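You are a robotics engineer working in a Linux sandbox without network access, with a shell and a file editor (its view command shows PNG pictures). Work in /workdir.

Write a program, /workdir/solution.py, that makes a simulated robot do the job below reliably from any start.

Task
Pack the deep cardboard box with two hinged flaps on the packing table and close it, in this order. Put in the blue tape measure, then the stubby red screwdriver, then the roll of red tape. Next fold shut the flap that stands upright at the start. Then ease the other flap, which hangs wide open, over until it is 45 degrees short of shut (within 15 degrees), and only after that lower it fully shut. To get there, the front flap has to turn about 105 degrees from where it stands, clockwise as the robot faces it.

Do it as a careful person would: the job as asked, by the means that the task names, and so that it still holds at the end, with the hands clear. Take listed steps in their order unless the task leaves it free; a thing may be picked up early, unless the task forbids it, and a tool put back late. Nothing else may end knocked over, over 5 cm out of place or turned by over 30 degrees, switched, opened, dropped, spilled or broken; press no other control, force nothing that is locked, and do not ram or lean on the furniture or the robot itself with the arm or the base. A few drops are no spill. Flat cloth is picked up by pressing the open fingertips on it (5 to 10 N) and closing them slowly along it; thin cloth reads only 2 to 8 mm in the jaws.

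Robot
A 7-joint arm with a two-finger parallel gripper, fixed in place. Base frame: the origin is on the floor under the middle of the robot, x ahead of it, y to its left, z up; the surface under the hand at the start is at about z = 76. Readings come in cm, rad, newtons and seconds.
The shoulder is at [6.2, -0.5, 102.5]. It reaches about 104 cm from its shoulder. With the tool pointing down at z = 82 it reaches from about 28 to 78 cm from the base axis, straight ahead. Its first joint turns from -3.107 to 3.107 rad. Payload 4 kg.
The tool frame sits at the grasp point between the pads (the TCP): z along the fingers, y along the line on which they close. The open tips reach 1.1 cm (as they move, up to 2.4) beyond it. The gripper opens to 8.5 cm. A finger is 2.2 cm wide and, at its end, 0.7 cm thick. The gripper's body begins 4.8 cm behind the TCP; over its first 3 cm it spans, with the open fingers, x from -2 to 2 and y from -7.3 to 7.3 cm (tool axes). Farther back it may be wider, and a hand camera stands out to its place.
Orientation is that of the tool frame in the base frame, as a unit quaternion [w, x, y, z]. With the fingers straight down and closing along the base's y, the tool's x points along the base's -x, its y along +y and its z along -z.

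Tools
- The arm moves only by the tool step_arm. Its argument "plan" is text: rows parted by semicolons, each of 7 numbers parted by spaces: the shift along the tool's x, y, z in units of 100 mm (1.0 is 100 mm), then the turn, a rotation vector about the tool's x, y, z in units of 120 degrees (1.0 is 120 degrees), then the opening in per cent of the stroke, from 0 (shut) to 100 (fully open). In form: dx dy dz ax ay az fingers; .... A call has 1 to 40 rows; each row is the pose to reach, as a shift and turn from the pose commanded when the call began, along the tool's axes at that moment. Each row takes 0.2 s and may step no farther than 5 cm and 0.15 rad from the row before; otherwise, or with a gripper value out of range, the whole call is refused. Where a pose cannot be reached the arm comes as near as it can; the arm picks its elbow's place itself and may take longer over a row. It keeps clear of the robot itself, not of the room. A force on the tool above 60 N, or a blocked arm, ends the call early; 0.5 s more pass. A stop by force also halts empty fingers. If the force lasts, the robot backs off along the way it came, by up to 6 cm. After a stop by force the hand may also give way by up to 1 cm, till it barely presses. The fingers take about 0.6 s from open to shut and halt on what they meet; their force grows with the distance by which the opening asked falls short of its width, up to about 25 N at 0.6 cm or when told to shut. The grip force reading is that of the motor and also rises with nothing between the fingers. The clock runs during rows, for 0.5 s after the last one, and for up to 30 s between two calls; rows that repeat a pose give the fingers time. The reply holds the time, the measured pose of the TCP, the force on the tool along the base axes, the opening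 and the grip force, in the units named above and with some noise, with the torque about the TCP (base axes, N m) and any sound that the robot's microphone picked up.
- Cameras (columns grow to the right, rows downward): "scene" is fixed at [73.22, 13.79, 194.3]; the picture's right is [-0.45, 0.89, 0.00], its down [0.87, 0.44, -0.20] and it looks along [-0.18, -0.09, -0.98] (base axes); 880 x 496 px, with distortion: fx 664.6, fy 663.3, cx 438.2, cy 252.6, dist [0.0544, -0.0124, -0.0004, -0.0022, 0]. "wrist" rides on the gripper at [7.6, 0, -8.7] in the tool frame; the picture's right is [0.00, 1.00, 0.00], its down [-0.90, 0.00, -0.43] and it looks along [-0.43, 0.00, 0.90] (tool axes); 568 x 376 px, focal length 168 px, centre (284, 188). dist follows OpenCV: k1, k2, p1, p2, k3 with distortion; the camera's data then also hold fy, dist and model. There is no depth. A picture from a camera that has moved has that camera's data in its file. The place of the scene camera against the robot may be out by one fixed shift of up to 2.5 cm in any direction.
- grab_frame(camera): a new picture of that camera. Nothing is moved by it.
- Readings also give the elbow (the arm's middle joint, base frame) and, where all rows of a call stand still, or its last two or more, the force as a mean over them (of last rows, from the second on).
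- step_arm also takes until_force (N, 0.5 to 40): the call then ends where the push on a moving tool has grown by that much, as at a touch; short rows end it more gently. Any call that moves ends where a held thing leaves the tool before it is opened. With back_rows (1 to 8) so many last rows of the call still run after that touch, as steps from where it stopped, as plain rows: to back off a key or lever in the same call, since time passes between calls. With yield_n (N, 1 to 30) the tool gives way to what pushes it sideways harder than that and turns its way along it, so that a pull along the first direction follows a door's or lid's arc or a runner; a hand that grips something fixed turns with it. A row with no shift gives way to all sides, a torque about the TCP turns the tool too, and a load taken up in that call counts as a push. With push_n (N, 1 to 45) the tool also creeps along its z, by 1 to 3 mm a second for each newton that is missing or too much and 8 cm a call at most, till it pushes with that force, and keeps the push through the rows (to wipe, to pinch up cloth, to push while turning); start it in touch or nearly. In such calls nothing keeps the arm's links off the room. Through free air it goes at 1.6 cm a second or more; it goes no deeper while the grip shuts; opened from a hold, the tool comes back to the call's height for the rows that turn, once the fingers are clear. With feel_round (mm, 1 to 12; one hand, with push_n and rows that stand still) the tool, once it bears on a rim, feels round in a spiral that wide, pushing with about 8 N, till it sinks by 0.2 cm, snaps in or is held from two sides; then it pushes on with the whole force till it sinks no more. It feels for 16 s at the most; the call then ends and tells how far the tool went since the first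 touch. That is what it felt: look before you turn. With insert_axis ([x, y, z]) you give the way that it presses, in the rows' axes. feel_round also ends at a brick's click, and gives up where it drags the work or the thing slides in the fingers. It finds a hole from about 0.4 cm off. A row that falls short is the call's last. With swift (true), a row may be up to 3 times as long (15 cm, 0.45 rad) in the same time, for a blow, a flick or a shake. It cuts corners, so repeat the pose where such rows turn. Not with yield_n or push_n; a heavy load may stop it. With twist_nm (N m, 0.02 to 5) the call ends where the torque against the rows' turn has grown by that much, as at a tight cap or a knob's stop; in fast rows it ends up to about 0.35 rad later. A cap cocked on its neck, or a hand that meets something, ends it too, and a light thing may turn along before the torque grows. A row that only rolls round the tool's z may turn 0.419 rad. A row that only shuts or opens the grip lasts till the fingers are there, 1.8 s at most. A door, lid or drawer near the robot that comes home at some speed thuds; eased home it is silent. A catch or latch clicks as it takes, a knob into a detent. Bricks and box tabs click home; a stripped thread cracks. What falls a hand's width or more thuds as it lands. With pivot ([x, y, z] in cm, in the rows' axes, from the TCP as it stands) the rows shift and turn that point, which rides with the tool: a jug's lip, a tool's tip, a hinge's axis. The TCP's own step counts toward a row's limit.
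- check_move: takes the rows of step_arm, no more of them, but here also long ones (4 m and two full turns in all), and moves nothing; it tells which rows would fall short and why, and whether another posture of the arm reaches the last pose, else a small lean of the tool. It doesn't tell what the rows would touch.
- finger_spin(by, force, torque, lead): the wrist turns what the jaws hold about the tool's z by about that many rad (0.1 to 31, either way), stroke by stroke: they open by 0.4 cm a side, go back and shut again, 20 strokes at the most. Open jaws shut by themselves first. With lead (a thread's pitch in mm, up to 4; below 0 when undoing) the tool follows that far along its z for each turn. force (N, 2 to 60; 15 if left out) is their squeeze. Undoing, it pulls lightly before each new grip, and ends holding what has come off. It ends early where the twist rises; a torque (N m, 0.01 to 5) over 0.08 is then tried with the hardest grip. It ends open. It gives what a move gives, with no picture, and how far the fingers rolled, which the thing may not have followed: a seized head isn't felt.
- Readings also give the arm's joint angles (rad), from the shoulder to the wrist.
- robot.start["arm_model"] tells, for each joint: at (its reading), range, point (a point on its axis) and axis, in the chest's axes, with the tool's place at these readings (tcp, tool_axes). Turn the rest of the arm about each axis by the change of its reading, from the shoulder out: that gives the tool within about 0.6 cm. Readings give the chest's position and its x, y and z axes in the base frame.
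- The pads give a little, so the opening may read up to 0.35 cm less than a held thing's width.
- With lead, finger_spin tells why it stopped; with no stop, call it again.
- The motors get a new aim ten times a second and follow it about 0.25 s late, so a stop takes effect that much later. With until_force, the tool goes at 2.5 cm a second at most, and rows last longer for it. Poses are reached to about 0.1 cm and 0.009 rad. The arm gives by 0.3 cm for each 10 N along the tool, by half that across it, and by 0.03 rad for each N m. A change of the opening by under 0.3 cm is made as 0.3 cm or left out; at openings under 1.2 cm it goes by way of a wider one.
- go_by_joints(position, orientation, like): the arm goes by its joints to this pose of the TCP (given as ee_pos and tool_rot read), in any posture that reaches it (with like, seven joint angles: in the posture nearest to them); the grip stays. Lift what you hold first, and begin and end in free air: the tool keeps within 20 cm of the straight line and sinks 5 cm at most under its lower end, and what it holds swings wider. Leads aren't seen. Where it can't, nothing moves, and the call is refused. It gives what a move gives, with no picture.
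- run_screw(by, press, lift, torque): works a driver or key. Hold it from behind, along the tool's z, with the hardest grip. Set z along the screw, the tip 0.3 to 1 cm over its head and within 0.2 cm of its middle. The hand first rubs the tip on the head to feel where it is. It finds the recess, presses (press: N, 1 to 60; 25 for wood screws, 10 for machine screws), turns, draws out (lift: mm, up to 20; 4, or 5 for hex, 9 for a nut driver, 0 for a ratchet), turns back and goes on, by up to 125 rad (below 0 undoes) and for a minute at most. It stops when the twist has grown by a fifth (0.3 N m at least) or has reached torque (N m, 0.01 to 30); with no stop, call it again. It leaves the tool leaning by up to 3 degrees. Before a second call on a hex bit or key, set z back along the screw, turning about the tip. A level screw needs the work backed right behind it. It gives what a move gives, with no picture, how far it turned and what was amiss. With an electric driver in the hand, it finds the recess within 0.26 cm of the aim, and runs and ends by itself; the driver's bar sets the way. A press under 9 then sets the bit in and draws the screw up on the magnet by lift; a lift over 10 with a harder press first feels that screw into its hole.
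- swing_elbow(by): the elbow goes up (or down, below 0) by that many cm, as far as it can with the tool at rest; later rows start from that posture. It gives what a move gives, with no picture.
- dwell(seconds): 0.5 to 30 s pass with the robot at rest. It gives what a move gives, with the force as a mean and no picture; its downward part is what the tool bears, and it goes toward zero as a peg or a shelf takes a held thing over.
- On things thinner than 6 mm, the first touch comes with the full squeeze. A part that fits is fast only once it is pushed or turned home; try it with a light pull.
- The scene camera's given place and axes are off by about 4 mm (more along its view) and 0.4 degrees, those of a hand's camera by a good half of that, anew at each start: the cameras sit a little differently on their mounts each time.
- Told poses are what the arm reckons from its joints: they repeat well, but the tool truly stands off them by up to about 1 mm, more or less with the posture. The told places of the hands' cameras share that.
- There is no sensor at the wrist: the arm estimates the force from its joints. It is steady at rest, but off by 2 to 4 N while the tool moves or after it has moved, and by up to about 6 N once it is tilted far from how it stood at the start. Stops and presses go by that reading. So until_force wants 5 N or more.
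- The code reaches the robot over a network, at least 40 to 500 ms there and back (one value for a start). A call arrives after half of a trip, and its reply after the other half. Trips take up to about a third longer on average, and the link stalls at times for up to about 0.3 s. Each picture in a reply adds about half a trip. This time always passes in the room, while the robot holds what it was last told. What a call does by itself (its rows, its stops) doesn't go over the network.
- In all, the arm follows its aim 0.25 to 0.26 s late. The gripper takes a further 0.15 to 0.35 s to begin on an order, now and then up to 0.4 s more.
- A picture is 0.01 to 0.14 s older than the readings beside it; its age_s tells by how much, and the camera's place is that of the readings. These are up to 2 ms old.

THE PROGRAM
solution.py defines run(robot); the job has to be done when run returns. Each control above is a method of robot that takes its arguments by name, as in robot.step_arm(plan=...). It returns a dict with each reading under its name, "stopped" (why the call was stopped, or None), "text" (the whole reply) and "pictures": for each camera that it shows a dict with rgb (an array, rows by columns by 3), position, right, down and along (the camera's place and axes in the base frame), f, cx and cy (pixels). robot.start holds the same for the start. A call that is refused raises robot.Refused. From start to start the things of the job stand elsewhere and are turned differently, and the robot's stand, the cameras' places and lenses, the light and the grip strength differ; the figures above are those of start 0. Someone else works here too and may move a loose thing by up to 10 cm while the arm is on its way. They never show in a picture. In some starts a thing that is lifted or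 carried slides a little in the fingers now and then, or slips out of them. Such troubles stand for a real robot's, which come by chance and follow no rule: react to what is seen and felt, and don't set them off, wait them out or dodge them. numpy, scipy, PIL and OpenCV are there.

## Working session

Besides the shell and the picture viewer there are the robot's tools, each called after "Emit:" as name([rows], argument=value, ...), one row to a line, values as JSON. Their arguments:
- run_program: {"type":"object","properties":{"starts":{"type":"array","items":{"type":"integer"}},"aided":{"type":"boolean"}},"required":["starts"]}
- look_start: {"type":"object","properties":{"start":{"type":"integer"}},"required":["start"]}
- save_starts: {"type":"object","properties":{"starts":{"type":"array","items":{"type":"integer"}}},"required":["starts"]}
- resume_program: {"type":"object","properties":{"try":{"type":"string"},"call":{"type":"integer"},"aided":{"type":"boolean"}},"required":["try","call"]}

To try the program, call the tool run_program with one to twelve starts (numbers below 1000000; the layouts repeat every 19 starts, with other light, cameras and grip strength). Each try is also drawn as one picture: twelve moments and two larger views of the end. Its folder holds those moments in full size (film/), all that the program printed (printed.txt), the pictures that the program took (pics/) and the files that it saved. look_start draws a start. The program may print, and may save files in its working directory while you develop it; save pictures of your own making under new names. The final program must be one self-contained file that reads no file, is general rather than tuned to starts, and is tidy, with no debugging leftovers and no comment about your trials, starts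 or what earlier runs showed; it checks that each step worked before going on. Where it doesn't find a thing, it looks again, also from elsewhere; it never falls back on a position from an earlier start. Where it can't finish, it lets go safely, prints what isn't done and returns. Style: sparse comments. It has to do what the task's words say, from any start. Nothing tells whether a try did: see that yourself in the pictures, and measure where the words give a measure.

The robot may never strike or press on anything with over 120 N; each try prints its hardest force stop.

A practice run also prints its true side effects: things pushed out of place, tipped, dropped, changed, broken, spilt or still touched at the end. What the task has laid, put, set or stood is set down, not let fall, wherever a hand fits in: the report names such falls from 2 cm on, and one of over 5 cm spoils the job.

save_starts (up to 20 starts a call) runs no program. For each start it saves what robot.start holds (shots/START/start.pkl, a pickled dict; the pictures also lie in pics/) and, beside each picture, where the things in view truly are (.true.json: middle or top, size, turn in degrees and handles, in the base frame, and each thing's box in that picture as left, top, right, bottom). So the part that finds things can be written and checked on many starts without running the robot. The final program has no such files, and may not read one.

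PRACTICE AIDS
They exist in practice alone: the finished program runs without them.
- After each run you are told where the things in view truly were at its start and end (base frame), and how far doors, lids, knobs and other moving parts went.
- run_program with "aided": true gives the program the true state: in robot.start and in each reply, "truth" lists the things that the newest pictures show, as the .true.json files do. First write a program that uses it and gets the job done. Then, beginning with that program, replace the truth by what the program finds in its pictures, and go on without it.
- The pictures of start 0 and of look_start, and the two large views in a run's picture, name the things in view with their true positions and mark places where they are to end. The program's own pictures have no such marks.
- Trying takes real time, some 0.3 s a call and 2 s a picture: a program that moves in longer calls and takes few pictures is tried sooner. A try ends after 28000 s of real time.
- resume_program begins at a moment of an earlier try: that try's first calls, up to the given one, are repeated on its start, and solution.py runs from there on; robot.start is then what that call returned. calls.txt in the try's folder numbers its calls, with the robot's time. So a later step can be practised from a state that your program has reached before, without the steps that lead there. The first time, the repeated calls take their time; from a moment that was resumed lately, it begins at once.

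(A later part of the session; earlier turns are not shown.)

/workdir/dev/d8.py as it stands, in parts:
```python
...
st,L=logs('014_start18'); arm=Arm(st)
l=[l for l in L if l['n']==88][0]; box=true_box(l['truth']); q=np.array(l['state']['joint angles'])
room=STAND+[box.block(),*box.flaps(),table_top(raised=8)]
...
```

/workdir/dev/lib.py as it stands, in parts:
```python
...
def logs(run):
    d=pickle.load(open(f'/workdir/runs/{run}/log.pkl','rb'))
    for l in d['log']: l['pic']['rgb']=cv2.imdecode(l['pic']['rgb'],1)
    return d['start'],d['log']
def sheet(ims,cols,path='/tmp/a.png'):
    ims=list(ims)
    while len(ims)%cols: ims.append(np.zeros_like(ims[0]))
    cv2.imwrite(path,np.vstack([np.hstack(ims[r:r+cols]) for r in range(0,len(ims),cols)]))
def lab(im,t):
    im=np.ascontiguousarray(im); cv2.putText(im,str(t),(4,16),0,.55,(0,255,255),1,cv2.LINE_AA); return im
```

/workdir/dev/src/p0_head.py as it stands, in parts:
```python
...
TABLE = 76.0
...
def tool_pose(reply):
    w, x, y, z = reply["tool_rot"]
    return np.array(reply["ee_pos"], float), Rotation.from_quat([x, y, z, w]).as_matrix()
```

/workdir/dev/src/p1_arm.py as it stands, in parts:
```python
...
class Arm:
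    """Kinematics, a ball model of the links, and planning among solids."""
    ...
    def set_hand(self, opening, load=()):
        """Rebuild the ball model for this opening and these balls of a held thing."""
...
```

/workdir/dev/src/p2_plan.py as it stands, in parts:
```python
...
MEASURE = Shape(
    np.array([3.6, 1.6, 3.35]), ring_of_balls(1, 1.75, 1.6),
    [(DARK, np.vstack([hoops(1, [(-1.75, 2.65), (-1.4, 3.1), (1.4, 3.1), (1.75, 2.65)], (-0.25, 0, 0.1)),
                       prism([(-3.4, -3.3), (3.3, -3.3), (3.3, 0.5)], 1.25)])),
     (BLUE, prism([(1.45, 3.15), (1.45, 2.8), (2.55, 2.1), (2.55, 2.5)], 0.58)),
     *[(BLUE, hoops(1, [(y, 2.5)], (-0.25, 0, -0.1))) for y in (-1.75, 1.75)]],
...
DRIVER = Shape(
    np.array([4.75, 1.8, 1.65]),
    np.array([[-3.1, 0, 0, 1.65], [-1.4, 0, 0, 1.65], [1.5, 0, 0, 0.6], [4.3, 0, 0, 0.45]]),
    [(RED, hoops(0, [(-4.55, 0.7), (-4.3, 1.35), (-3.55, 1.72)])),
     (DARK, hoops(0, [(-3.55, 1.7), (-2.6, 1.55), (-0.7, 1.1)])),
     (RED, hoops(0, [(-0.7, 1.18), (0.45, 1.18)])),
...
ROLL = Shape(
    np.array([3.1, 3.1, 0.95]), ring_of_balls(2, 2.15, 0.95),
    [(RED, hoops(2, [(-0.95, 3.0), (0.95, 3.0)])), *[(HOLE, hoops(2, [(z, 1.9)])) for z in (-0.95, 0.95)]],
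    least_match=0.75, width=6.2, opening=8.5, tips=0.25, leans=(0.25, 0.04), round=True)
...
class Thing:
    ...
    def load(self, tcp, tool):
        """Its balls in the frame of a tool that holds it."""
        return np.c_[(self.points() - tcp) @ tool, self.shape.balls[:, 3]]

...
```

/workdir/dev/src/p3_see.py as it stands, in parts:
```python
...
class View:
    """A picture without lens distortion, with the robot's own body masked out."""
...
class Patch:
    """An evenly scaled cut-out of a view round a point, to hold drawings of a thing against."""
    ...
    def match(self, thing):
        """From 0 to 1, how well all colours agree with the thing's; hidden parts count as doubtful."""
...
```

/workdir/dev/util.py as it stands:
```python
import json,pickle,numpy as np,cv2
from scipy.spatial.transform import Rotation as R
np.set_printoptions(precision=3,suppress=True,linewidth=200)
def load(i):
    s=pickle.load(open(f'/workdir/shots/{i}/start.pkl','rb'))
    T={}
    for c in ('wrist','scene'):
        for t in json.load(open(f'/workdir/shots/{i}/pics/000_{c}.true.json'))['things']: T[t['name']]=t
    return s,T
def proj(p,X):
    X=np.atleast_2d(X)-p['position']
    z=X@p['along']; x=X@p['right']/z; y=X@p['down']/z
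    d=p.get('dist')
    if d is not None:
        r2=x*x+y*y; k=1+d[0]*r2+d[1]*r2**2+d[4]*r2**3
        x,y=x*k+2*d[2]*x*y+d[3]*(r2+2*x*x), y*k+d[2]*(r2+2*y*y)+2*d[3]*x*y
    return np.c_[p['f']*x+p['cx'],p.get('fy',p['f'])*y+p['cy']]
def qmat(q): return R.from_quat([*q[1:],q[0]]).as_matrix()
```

```bash
cd /workdir/runs/015_start22; ls; ls pics | head -30; cat printed.txt; cd /workdir/dev; cat lib.py
```

```text
calls.txt
dev.txt
film
film.png
log.pkl
pics
printed.txt
solution.py
000_scene.json
000_scene.png
000_wrist.json
000_wrist.png
001_scene.json
001_scene.png
005_wrist.json
005_wrist.png
006_scene.json
006_scene.png
007_scene.json
007_scene.png
013_wrist.json
013_wrist.png
016_wrist.json
016_wrist.png
026_wrist.json
026_wrist.png
030_wrist.json
030_wrist.png
033_scene.json
033_scene.png
034_wrist.json
034_wrist.png
038_scene.json
038_scene.png
039_wrist.json
039_wrist.png
043_scene.json
043_scene.png
The box is packed and shut.
calls 128 cpu 32 stops 1 approaches 3 pushes 3
import glob
from util import *
for f in sorted(glob.glob('/workdir/dev/src/p*.py')): exec(compile(open(f).read(),f,'exec'))
def true_box(T):
    b=np.array(T['back flap']['pivot']); f=np.array(T['front flap']['pivot']); c=T['open cardboard box']['centre']
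    m=(b+f+np.array(c))/3
    return Box(m[0],m[1],np.arctan2(f[1]-b[1],f[0]-b[0]),np.radians(T['back flap']['now']),np.radians(T['front flap']['now']))
def draw_solid(im,p,s,col,K=1):
    import itertools
    C=np.array(list(itertools.product((-1,1),repeat=3)))
    X=s.centre+(C*s.half)@s.axes.T
    for a in range(8):
        for b in range(a):
            if (C[a]!=C[b]).sum()==1:
                L=np.linspace(X[a],X[b],12); L=L[(L-p['position'])@p['along']>2]
                if len(L)>1: cv2.polylines(im,[np.int32(((proj(p,L)+.5)*K-.5)*16)],False,col,1,cv2.LINE_AA,4)
def draw_arm(im,p,arm,q,K=1):
    B=arm.balls(arm.posture(np.array(q))); uv=(proj(p,B)+.5)*K-.5; z=(B-p['position'])@p['along']
    m=np.zeros(im.shape[:2],np.uint8)
    for c,r,zz in zip(uv,arm.radius,z):
        if zz>3: cv2.circle(m,tuple(np.int32(c*16)),int(r*p['f']/zz*K*16),255,-1,8,4)
    cv2.drawContours(im,cv2.findContours(m,cv2.RETR_LIST,cv2.CHAIN_APPROX_NONE)[0],-1,(0,255,0),1)
def true_things(T):
    out=[]
    for n,sh in (('tape measure',MEASURE),('stubby screwdriver',DRIVER),('insulating tape',ROLL)):
        out.append(Thing(sh,np.r_[T[n]['centre'][:2],TABLE+sh.half[2]],np.radians(T[n]['yaw'])))
    return out
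def logs(run):
    d=pickle.load(open(f'/workdir/runs/{run}/log.pkl','rb'))
    for l in d['log']: l['pic']['rgb']=cv2.imdecode(l['pic']['rgb'],1)
    return d['start'],d['log']
def sheet(ims,cols,path='/tmp/a.png'):
    ims=list(ims)
    while len(ims)%cols: ims.append(np.zeros_like(ims[0]))
    cv2.imwrite(path,np.vstack([np.hstack(ims[r:r+cols]) for r in range(0,len(ims),cols)]))
def lab(im,t):
    im=np.ascontiguousarray(im); cv2.putText(im,str(t),(4,16),0,.55,(0,255,255),1,cv2.LINE_AA); return im
```

```bash
cd /workdir/dev; export OMP_NUM_THREADS=1; cat > d9.py <<'E'
from lib import *
ims=[]
for run,ns in (('015_start22',(13,21,24)),('015_start24',(14,23,30))):
    s,L=logs(run)
    for l in L:
        if l['n'] in ns:
            im=l['pic']['rgb'][...,::-1].astype(float)
            im=(255*(im/255)**0.6).astype(np.uint8)
            ims.append(lab(im,f"{run} #{l['n']}"))
            print(run,l['n'],l['state']['ee_pos'],l['truth']['tape measure'],'tape measure' in l['fresh'])
sheet(ims,3)
E
python d9.py
```

```text
015_start22 13 [47.95, 11.91, 80.99] {'name': 'tape measure', 'centre': [47.8, 12.1, 79.3], 'size': [7.2, 3.2, 6.7], 'yaw': 12.0, 'tilt': 1, 'foot_top_z': [76.0, 82.7]} True
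015_start22 21 [79.25, 18.58, 112.57] {'name': 'tape measure', 'centre': [81.5, 19.4, 107.7], 'size': [7.2, 3.2, 6.7], 'yaw': -65.0, 'tilt': 26, 'foot_top_z': [103.9, 111.5]} True
015_start22 24 [75.22, 18.77, 91.87] {'name': 'tape measure', 'centre': [83.0, 20.9, 78.0], 'size': [7.2, 3.2, 6.7], 'yaw': -68.0, 'tilt': 90, 'foot_top_z': [76.4, 79.6]} True
015_start24 14 [78.26, 20.72, 81.37] {'name': 'tape measure', 'centre': [78.7, 20.8, 79.3], 'size': [7.2, 3.2, 6.7], 'yaw': 178.0, 'tilt': 1, 'foot_top_z': [76.0, 82.7]} True
015_start24 23 [74.23, 3.39, 113.1] {'name': 'tape measure', 'centre': [75.1, 3.5, 110.5], 'size': [7.2, 3.2, 6.7], 'yaw': 56.0, 'tilt': 25, 'foot_top_z': [105.8, 115.2]} True
015_start24 30 [70.08, 2.96, 92.34] {'name': 'tape measure', 'centre': [67.1, 3.1, 79.7], 'size': [7.2, 3.2, 6.7], 'yaw': 51.0, 'tilt': 1, 'foot_top_z': [76.4, 83.1]} True
```

View /tmp/a.png

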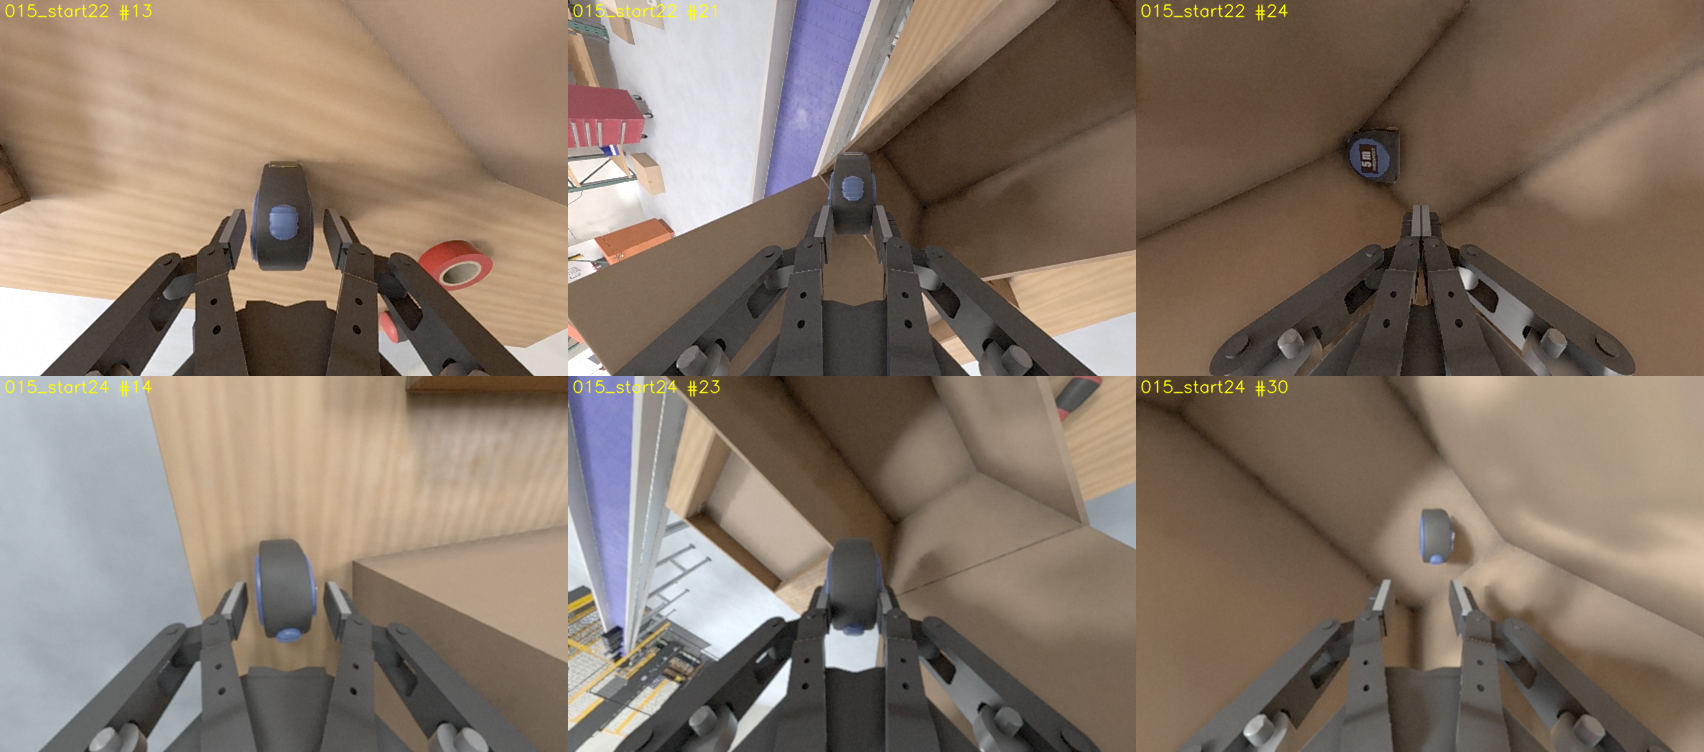

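```bash
cd /workdir/dev; export OMP_NUM_THREADS=1; cat > d10.py <<'E'
from lib import *
import os,re
N={'measure':'tape measure','screwdriver':'stubby screwdriver','tape':'insulating tape'}
for run in sorted(os.listdir('/workdir/runs')):
    if not os.path.exists(f'/workdir/runs/{run}/log.pkl') or not os.path.exists(f'/workdir/runs/{run}/dev.txt'): continue
    d=pickle.load(open(f'/workdir/runs/{run}/log.pkl','rb')); L=d['log']
    last={}; out=[]
    for l in L:
        if ':' not in l.get('tag',''): continue
        tag,it=l['tag'].split(':'); n=N[it]
        if n not in l['truth'] or n not in l.get('fresh',[n]): continue
        tcp,tool=tool_pose(l['state']); off=(np.array(l['truth'][n]['centre'])-tcp)@tool
        if tag=='approach': last[it]=off
        elif tag=='put_in' and it in last and l['state']['ee_pos'][2]>103:
            out.append('%s %s w%.2f'%(it[:4],(off-last.pop(it)).round(1),l['state']['gripper_width']))
    txt=open(f'/workdir/runs/{run}/dev.txt').read()
    print(run,' | '.join(out),'SLIPS %d'%txt.count('STOP[stopped in row') if 0 else '', 'slips',len(re.findall(r'STOP\[[^\]]*left the tool',txt)))
E
python d10.py
```

```text
010_start0   slips 0
010_start5   slips 0
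010_start6   slips 0
011_start1   slips 1
011_start10   slips 0
011_start2   slips 0
011_start3   slips 0
011_start4   slips 0
011_start7   slips 0
011_start8   slips 0
011_start9   slips 0
014_start1 meas [-0.1  0.1  0.3] w3.20 | scre [0.  0.2 0.1] w3.60 | tape [ 0.1  0.2 -0. ] w6.21  slips 0
014_start11 meas [-0.  -0.1 -0.1] w3.20 | scre [-0.  -0.  -0.1] w3.55 | tape [-0.1  0.  -0.1] w6.20  slips 0
014_start12 meas [-0.   0.3 -0. ] w3.19 | scre [ 0.   0.2 -0.1] w3.61 | tape [-0.1  0.2 -0.1] w6.08  slips 0
014_start13 meas [ 0.   0.1 -0.1] w3.18 | scre [-0.1  0.  -0. ] w3.57 | tape [-0.1  0.1  0. ] w5.98  slips 0
014_start14 meas [-0.2  0.2  0.3] w3.20 | scre [-0.1  0.1 -0.1] w3.56 | tape [0.  0.3 0. ] w6.19  slips 0
014_start15 meas [ 0.  -0.1 -0. ] w3.19 | scre [-0.  -0.1  0. ] w3.56 | tape [-0.   0.  -0.1] w6.19  slips 0
014_start16 meas [ 0.1  0.  -0. ] w3.20 | scre [ 0.   0.  -0.2] w3.55 | tape [ 0.  -0.1 -0. ] w6.12  slips 0
014_start17 meas [-0.   0.1  0. ] w3.19 | scre [-0.  0. -0.] w3.55 | tape [-0.2  0.1 -0. ] w6.12  slips 0
014_start18 meas [-0.1 -0.  -0.1] w3.19 | scre [-0.1 -0.   0. ] w3.57 | tape [0.  0.2 0. ] w6.16  slips 0
014_start4 meas [0.3 0.2 0.1] w3.20 | scre [-0.2  0.2  0.1] w3.56 | tape [ 0.1 -0.2  0.1] w6.00  slips 0
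015_start18 meas [-0.1 -0.1  0. ] w3.19 | scre [-0.1 -0.  -0. ] w3.57 | tape [-0.   0.1 -0. ] w6.16  slips 0
015_start19 meas [ 0.   0.2 -0.1] w3.20 | scre [ 0. -0.  0.] w3.56 | tape [-0.1  0.1 -0. ] w6.05  slips 1
015_start21 meas [ 0.1 -0.   0.5] w3.20 | tape [-0.1 -0.  -0. ] w6.11  slips 2
015_start22 meas [-0.1  0.3  3.7] w3.19 | scre [0.1 0.  0. ] w3.56 | tape [-0.   0.1 -0.1] w6.19  slips 1
015_start24 meas [-0.2  0.5  0.7] w3.19 | scre [-0.   0.2 -0.1] w3.50 | tape [-0.1  0.2 -0.1] w6.19  slips 0
015_start25 meas [ 0.1 -0.2  0. ] w3.19 | scre [ 0.  -0.1  0. ] w3.56 | tape [-0.1 -0.1 -0. ] w6.19  slips 0
015_start26 meas [-0.1  0.1  0. ] w3.19 | scre [-0.  0.  0.] w3.55 | tape [-0.  -0.2 -0. ] w6.17  slips 0
015_start27 meas [ 0.  -0.1  0. ] w3.19 | scre [-0.1 -0.1 -0. ] w3.57 | tape [-0.  -0.1  0.2] w6.15  slips 0
015_start28 meas [0.  0.3 0.1] w3.20 | scre [-0.1  0.3 -0. ] w3.60 | tape [ 0.1  0.5 -0. ] w6.07  slips 0
015_start29 meas [ 0.1  0.3 -0.1] w3.21 | scre [ 0.1  0.2 -0.1] w3.57 | tape [ 0.1  0.3 -0.1] w6.03  slips 0
```

```bash
cd /workdir; cat > solution.py <<'E'
import numpy as np
from scipy.spatial.transform import Rotation
def run(robot):
    r=robot.start
    for i in range(4):
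        w,x,y,z=r['tool_rot']; R=Rotation.from_quat([x,y,z,w]).as_matrix()
        g=robot.grab_frame(camera='wrist')
        for t in g['truth']:
            if t['name']=='tape measure': print(r['time_s'],r['ee_pos'],r['gripper_width'],r['gripper_force'],((np.array(t['centre'])-r['ee_pos'])@R).round(1),t['tilt'],R[2].round(2))
        r=robot.dwell(seconds=4)
E
```

```text
(no output)
```

Emit:
resume_program(try="015_start22", call=15, aided=true)

```text
start 22: the program ran to its end; ended at 65 s after 8 calls; force stops 0; side effects: tape is still touched; picture: runs/016_start22/film.png
truly, at the start (base frame, cm): tape measure middle [47.8, 12.1, 79.3], turned 12.0 degrees; open cardboard box middle [71.3, 8.3, 89.5], turned -22.0 degrees; stubby screwdriver middle [33.0, -10.9, 77.6], turned -68.0 degrees; insulating tape middle [44.0, -8.5, 76.9], turned 131.0 degrees; back flap middle [78.8, 26.6, 112.6], turned to 90.0 degrees (shut 0.0, open 170.0); front flap middle [60.6, -17.8, 107.9], turned to 150.3 degrees (shut 0.0, open 170.0)
truly, at the end (base frame, cm): tape measure middle [47.7, 11.9, 86.8], turned 13.0 degrees; open cardboard box middle [71.3, 8.3, 89.5], turned -22.0 degrees; stubby screwdriver middle [33.0, -10.9, 77.6], turned -68.0 degrees; insulating tape middle [44.0, -8.5, 76.9], turned 131.0 degrees; back flap middle [78.8, 26.6, 112.6], turned to 90.0 degrees (shut 0.0, open 170.0); front flap middle [60.6, -17.8, 107.9], turned to 150.3 degrees (shut 0.0, open 170.0)
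truly, parts that move: back flap turns from 0 (shut) to 170 (open) degrees: 90 at the start, 90 to 90 on the way, 90 at the end; front flap turns from 0 (shut) to 170 (open) degrees: 150.3 at the start, 150.3 to 150.3 on the way, 150.3 at the end
43.1 [47.39, 11.82, 92.01] 3.19 33.1 [ 0.2 -0.   5.2] 3 [ 0.03 -0.   -1.  ]
48.5 [47.41, 11.82, 91.96] 3.19 32.7 [ 0.1 -0.   5.2] 3 [ 0.03 -0.   -1.  ]
54.0 [47.41, 11.82, 91.96] 3.19 32.6 [ 0.1 -0.   5.2] 3 [ 0.03 -0.   -1.  ]
59.5 [47.41, 11.82, 91.96] 3.19 32.9 [ 0.1 -0.   5.2] 3 [ 0.03 -0.   -1.  ]
```

Emit:
resume_program(try="015_start22", call=17, aided=true)

```text
start 22: the program ran to its end; ended at 70 s after 8 calls; force stops 0; side effects: tape is still touched; picture: runs/017_start22/film.png
truly, at the start (base frame, cm): tape measure middle [47.8, 12.1, 79.3], turned 12.0 degrees; open cardboard box middle [71.3, 8.3, 89.5], turned -22.0 degrees; stubby screwdriver middle [33.0, -10.9, 77.6], turned -68.0 degrees; insulating tape middle [44.0, -8.5, 76.9], turned 131.0 degrees; back flap middle [78.8, 26.6, 112.6], turned to 90.0 degrees (shut 0.0, open 170.0); front flap middle [60.6, -17.8, 107.9], turned to 150.3 degrees (shut 0.0, open 170.0)
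truly, at the end (base frame, cm): tape measure middle [60.8, 22.9, 112.2], turned -4.0 degrees; open cardboard box middle [71.3, 8.3, 89.5], turned -22.0 degrees; stubby screwdriver middle [33.0, -10.9, 77.6], turned -68.0 degrees; insulating tape middle [44.0, -8.5, 76.9], turned 131.0 degrees; back flap middle [78.8, 26.6, 112.6], turned to 90.0 degrees (shut 0.0, open 170.0); front flap middle [60.6, -17.8, 107.9], turned to 150.3 degrees (shut 0.0, open 170.0)
truly, parts that move: back flap turns from 0 (shut) to 170 (open) degrees: 90 at the start, 90 to 90 on the way, 90 at the end; front flap turns from 0 (shut) to 170 (open) degrees: 150.3 at the start, 150.3 to 150.3 on the way, 150.3 at the end
47.6 [60.22, 22.68, 113.73] 3.19 33.1 [-0.  -0.1  1.6] 25 [ 0.36 -0.11 -0.92]
53.0 [60.21, 22.67, 113.72] 3.19 32.7 [-0.  -0.1  1.6] 25 [ 0.36 -0.11 -0.92]
58.6 [60.21, 22.67, 113.72] 3.19 32.5 [-0.  -0.1  1.6] 25 [ 0.36 -0.11 -0.92]
64.0 [60.21, 22.67, 113.72] 3.19 32.8 [-0.  -0.1  1.6] 25 [ 0.36 -0.11 -0.92]
```

Emit:
resume_program(try="015_start22", call=20, aided=true)

```text
start 22: the program ran to its end; ended at 75 s after 8 calls; force stops 0; side effects: none; picture: runs/018_start22/film.png
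truly, at the start (base frame, cm): tape measure middle [47.8, 12.1, 79.3], turned 12.0 degrees; open cardboard box middle [71.3, 8.3, 89.5], turned -22.0 degrees; stubby screwdriver middle [33.0, -10.9, 77.6], turned -68.0 degrees; insulating tape middle [44.0, -8.5, 76.9], turned 131.0 degrees; back flap middle [78.8, 26.6, 112.6], turned to 90.0 degrees (shut 0.0, open 170.0); front flap middle [60.6, -17.8, 107.9], turned to 150.3 degrees (shut 0.0, open 170.0)
truly, at the end (base frame, cm): tape measure middle [47.7, 11.9, 79.3], turned 13.0 degrees; open cardboard box middle [71.3, 8.3, 89.5], turned -22.0 degrees; stubby screwdriver middle [33.0, -10.9, 77.6], turned -68.0 degrees; insulating tape middle [44.0, -8.5, 76.9], turned 131.0 degrees; back flap middle [78.8, 26.6, 112.6], turned to 90.0 degrees (shut 0.0, open 170.0); front flap middle [60.6, -17.8, 107.9], turned to 150.3 degrees (shut 0.0, open 170.0)
truly, parts that move: back flap turns from 0 (shut) to 170 (open) degrees: 90 at the start, 90 to 90 on the way, 90 at the end; front flap turns from 0 (shut) to 170 (open) degrees: 150.3 at the start, 150.3 to 150.3 on the way, 150.3 at the end
```

```bash
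cd /workdir/dev; export OMP_NUM_THREADS=1; cat > t_held.py <<'E'
from lib import *
import os,re,sys
N={'measure':'tape measure','screwdriver':'stubby screwdriver','tape':'insulating tape'}
SH={'measure':MEASURE,'screwdriver':DRIVER,'tape':ROLL}
runs=[r for r in sorted(os.listdir('/workdir/runs')) if r[:3] in sys.argv[1:]]
for run in runs:
    start,L=logs(run); arm=Arm(start); last={}; out=[]
    for l in L:
        if ':' not in l['tag']: continue
        tag,it=l['tag'].split(':'); n=N[it]
        if n not in l['fresh']: continue
        if tag=='approach': last[it]=l
        elif tag=='put_in' and it in last and l['state']['ee_pos'][2]>103:
            g=last.pop(it); tcp,tool=tool_pose(g['state']); t=g['truth'][n]; sh=SH[it]
            thing=Thing(sh,np.r_[t['centre'][:2],TABLE+sh.half[2]],np.radians(t['yaw']))
            tcp2,tool2=tool_pose(l['state']); true=(np.array(l['truth'][n]['centre'])-tcp2)@tool2-(np.array(t['centre'])-tcp)@tool
            thing=replace(thing,centre=thing.centre+true[1]*tool[:,1])
            arm.set_hand(l['state']['gripper_width'])
            view=View({**g['pic'],'rgb':l['pic']['rgb']},arm,np.array(g['state']['joint angles']),0.3)
            patch=Patch(view,thing.grip,[])
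            m=[patch.match(replace(thing,centre=thing.centre+d*tool[:,2])) for d in np.arange(-1,5.1,.5)]
            print(run,it[:4],true.round(1),'best %.1f'%np.arange(-1,5.1,.5)[np.argmax(m)],np.round(m,2))
E
python t_held.py 014 015
```

```text
014_start1 meas [-0.1  0.1  0.3] best 0.0 [0.59 0.64 0.66 0.64 0.59 0.57 0.56 0.54 0.53 0.49 0.47 0.47 0.46]
014_start1 scre [0.  0.2 0.1] best 0.0 [0.61 0.68 0.71 0.69 0.66 0.62 0.58 0.53 0.49 0.43 0.35 0.25 0.22]
014_start1 tape [ 0.1  0.2 -0. ] best 0.0 [0.72 0.86 0.9  0.82 0.72 0.68 0.66 0.64 0.61 0.57 0.51 0.45 0.4 ]
014_start11 meas [-0.  -0.1 -0.1] best 0.0 [0.62 0.66 0.68 0.68 0.68 0.66 0.65 0.64 0.6  0.57 0.56 0.56 0.56]
014_start11 scre [-0.  -0.  -0.1] best 0.0 [0.54 0.57 0.59 0.57 0.53 0.48 0.45 0.42 0.38 0.34 0.29 0.23 0.2 ]
014_start11 tape [-0.1  0.  -0.1] best 0.0 [0.69 0.81 0.89 0.8  0.68 0.63 0.6  0.58 0.55 0.5  0.44 0.39 0.37]
014_start12 meas [-0.   0.3 -0. ] best 0.0 [0.53 0.55 0.57 0.56 0.52 0.5  0.5  0.5  0.49 0.48 0.47 0.46 0.45]
014_start12 scre [ 0.   0.2 -0.1] best 0.0 [0.62 0.68 0.73 0.73 0.7  0.65 0.61 0.57 0.52 0.48 0.41 0.33 0.25]
014_start12 tape [-0.1  0.2 -0.1] best 0.0 [0.68 0.79 0.83 0.76 0.66 0.61 0.6  0.58 0.56 0.51 0.46 0.41 0.39]
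014_start13 meas [ 0.   0.1 -0.1] best -0.5 [0.63 0.65 0.61 0.58 0.54 0.52 0.5  0.48 0.45 0.43 0.4  0.38 0.36]
014_start13 scre [-0.1  0.  -0. ] best 0.0 [0.59 0.72 0.8  0.76 0.66 0.58 0.5  0.4  0.29 0.24 0.24 0.24 0.25]
014_start13 tape [-0.1  0.1  0. ] best 0.0 [0.69 0.81 0.82 0.73 0.65 0.62 0.59 0.58 0.56 0.53 0.48 0.43 0.38]
014_start14 meas [-0.2  0.2  0.3] best 0.0 [0.67 0.72 0.73 0.69 0.65 0.63 0.6  0.57 0.55 0.49 0.49 0.47 0.48]
014_start14 scre [-0.1  0.1 -0.1] best 0.0 [0.62 0.75 0.78 0.7  0.59 0.51 0.41 0.3  0.3  0.27 0.25 0.24 0.23]
014_start14 tape [0.  0.3 0. ] best 0.0 [0.69 0.81 0.86 0.78 0.71 0.69 0.66 0.64 0.6  0.54 0.48 0.42 0.38]
014_start15 meas [ 0.  -0.1 -0. ] best -0.5 [0.4  0.56 0.54 0.48 0.45 0.43 0.42 0.43 0.43 0.42 0.42 0.42 0.42]
014_start15 scre [-0.  -0.1  0. ] best 0.5 [0.46 0.61 0.77 0.84 0.76 0.66 0.58 0.48 0.34 0.29 0.28 0.27 0.26]
014_start15 tape [-0.   0.  -0.1] best 0.0 [0.64 0.76 0.86 0.82 0.74 0.68 0.66 0.65 0.63 0.58 0.53 0.47 0.42]
014_start16 meas [ 0.1  0.  -0. ] best -0.5 [0.39 0.55 0.53 0.47 0.44 0.41 0.38 0.36 0.33 0.33 0.32 0.32 0.31]
014_start16 scre [ 0.   0.  -0.2] best 0.5 [0.39 0.5  0.62 0.65 0.6  0.53 0.47 0.4  0.34 0.31 0.29 0.29 0.27]
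014_start16 tape [ 0.  -0.1 -0. ] best 0.0 [0.59 0.7  0.82 0.81 0.74 0.7  0.69 0.68 0.66 0.62 0.56 0.51 0.46]
014_start17 meas [-0.   0.1  0. ] best -0.5 [0.74 0.84 0.79 0.74 0.73 0.72 0.72 0.71 0.7  0.69 0.67 0.66 0.66]
014_start17 scre [-0.  0. -0.] best 0.5 [0.7  0.78 0.84 0.87 0.84 0.79 0.74 0.69 0.62 0.55 0.49 0.41 0.33]
014_start17 tape [-0.2  0.1 -0. ] best 0.0 [0.67 0.8  0.87 0.8  0.7  0.65 0.64 0.62 0.58 0.54 0.48 0.43 0.37]
014_start18 meas [-0.1 -0.  -0.1] best -1.0 [0.51 0.48 0.42 0.38 0.37 0.36 0.36 0.36 0.35 0.35 0.35 0.33 0.33]
014_start18 scre [-0.1 -0.   0. ] best 0.0 [0.67 0.81 0.82 0.73 0.62 0.52 0.41 0.3  0.28 0.27 0.26 0.25 0.23]
014_start18 tape [0.  0.2 0. ] best -0.5 [0.8  0.91 0.83 0.73 0.67 0.67 0.64 0.61 0.55 0.5  0.44 0.39 0.37]
014_start4 meas [0.3 0.2 0.1] best 0.0 [0.7  0.76 0.79 0.79 0.77 0.76 0.73 0.69 0.67 0.66 0.65 0.65 0.65]
014_start4 scre [-0.2  0.2  0.1] best 0.0 [0.54 0.68 0.8  0.76 0.65 0.54 0.46 0.33 0.28 0.27 0.26 0.25 0.24]
014_start4 tape [ 0.1 -0.2  0.1] best 0.0 [0.66 0.77 0.81 0.74 0.65 0.62 0.6  0.58 0.56 0.52 0.48 0.42 0.37]
015_start18 meas [-0.1 -0.1  0. ] best -1.0 [0.51 0.49 0.42 0.38 0.36 0.35 0.36 0.35 0.35 0.34 0.34 0.33 0.33]
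015_start18 scre [-0.1 -0.  -0. ] best 0.0 [0.65 0.81 0.82 0.72 0.62 0.52 0.42 0.29 0.29 0.27 0.26 0.25 0.24]
015_start18 tape [-0.   0.1 -0. ] best -0.5 [0.79 0.9  0.84 0.75 0.68 0.67 0.64 0.62 0.56 0.51 0.45 0.41 0.38]
015_start19 meas [ 0.   0.2 -0.1] best 0.0 [0.55 0.57 0.58 0.57 0.56 0.56 0.56 0.56 0.54 0.53 0.52 0.51 0.5 ]
015_start19 scre [ 0. -0.  0.] best 0.0 [0.74 0.81 0.85 0.81 0.76 0.69 0.64 0.58 0.52 0.44 0.34 0.26 0.26]
015_start19 tape [-0.1  0.1 -0. ] best -0.5 [0.77 0.89 0.86 0.76 0.66 0.63 0.62 0.61 0.56 0.51 0.45 0.39 0.37]
015_start21 meas [ 0.1 -0.   0.5] best 1.0 [0.62 0.7  0.75 0.79 0.82 0.79 0.76 0.75 0.73 0.72 0.7  0.67 0.65]
015_start21 tape [-0.1 -0.  -0. ] best 0.5 [0.58 0.67 0.78 0.82 0.75 0.67 0.62 0.6  0.59 0.55 0.51 0.46 0.4 ]
015_start22 meas [-0.1  0.3  3.7] best 4.0 [0.52 0.57 0.59 0.63 0.66 0.69 0.74 0.78 0.8  0.82 0.83 0.8  0.78]
015_start22 scre [0.1 0.  0. ] best 0.0 [0.66 0.73 0.79 0.78 0.75 0.71 0.67 0.62 0.57 0.51 0.43 0.32 0.24]
015_start22 tape [-0.   0.1 -0.1] best 0.0 [0.71 0.82 0.86 0.76 0.66 0.62 0.61 0.59 0.56 0.53 0.48 0.42 0.39]
015_start24 meas [-0.2  0.5  0.7] best 0.5 [0.7  0.73 0.78 0.81 0.8  0.76 0.71 0.68 0.66 0.66 0.65 0.63 0.61]
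015_start24 scre [-0.   0.2 -0.1] best 0.5 [0.66 0.72 0.8  0.83 0.79 0.74 0.7  0.65 0.61 0.55 0.48 0.4  0.31]
015_start24 tape [-0.1  0.2 -0.1] best 0.0 [0.65 0.76 0.86 0.84 0.75 0.68 0.65 0.63 0.61 0.57 0.52 0.48 0.43]
015_start25 meas [ 0.1 -0.2  0. ] best 0.0 [0.65 0.69 0.78 0.75 0.71 0.7  0.69 0.67 0.67 0.66 0.65 0.63 0.63]
015_start25 scre [ 0.  -0.1  0. ] best 0.5 [0.45 0.57 0.73 0.83 0.81 0.69 0.61 0.51 0.42 0.28 0.27 0.27 0.27]
015_start25 tape [-0.1 -0.1 -0. ] best 0.5 [0.61 0.73 0.85 0.86 0.8  0.72 0.68 0.67 0.65 0.61 0.55 0.5  0.45]
015_start26 meas [-0.1  0.1  0. ] best 0.0 [0.58 0.64 0.66 0.63 0.6  0.57 0.55 0.52 0.49 0.47 0.44 0.42 0.41]
015_start26 scre [-0.  0.  0.] best 0.5 [0.54 0.67 0.79 0.79 0.7  0.6  0.52 0.42 0.28 0.26 0.26 0.25 0.24]
015_start26 tape [-0.  -0.2 -0. ] best 0.0 [0.7  0.84 0.9  0.82 0.72 0.68 0.65 0.63 0.61 0.56 0.52 0.46 0.41]
015_start27 meas [ 0.  -0.1  0. ] best 0.0 [0.4  0.56 0.58 0.55 0.53 0.53 0.52 0.53 0.53 0.53 0.52 0.52 0.51]
015_start27 scre [-0.1 -0.1 -0. ] best 0.5 [0.47 0.55 0.66 0.67 0.6  0.52 0.45 0.38 0.27 0.25 0.25 0.26 0.27]
015_start27 tape [-0.  -0.1  0.2] best 0.0 [0.65 0.77 0.89 0.86 0.75 0.66 0.62 0.6  0.57 0.53 0.49 0.43 0.39]
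015_start28 meas [0.  0.3 0.1] best 0.0 [0.39 0.46 0.55 0.55 0.5  0.49 0.49 0.49 0.49 0.49 0.48 0.48 0.49]
015_start28 scre [-0.1  0.3 -0. ] best 0.5 [0.41 0.51 0.65 0.75 0.74 0.65 0.57 0.51 0.4  0.28 0.27 0.26 0.26]
015_start28 tape [ 0.1  0.5 -0. ] best 0.5 [0.57 0.67 0.8  0.9  0.86 0.76 0.69 0.66 0.64 0.62 0.58 0.54 0.48]
015_start29 meas [ 0.1  0.3 -0.1] best 0.0 [0.66 0.72 0.76 0.76 0.73 0.69 0.68 0.66 0.63 0.6  0.57 0.54 0.54]
015_start29 scre [ 0.1  0.2 -0.1] best 0.5 [0.51 0.63 0.75 0.8  0.74 0.63 0.56 0.46 0.31 0.28 0.26 0.27 0.25]
015_start29 tape [ 0.1  0.3 -0.1] best 0.0 [0.66 0.79 0.9  0.86 0.76 0.7  0.67 0.65 0.63 0.59 0.53 0.48 0.42]
```

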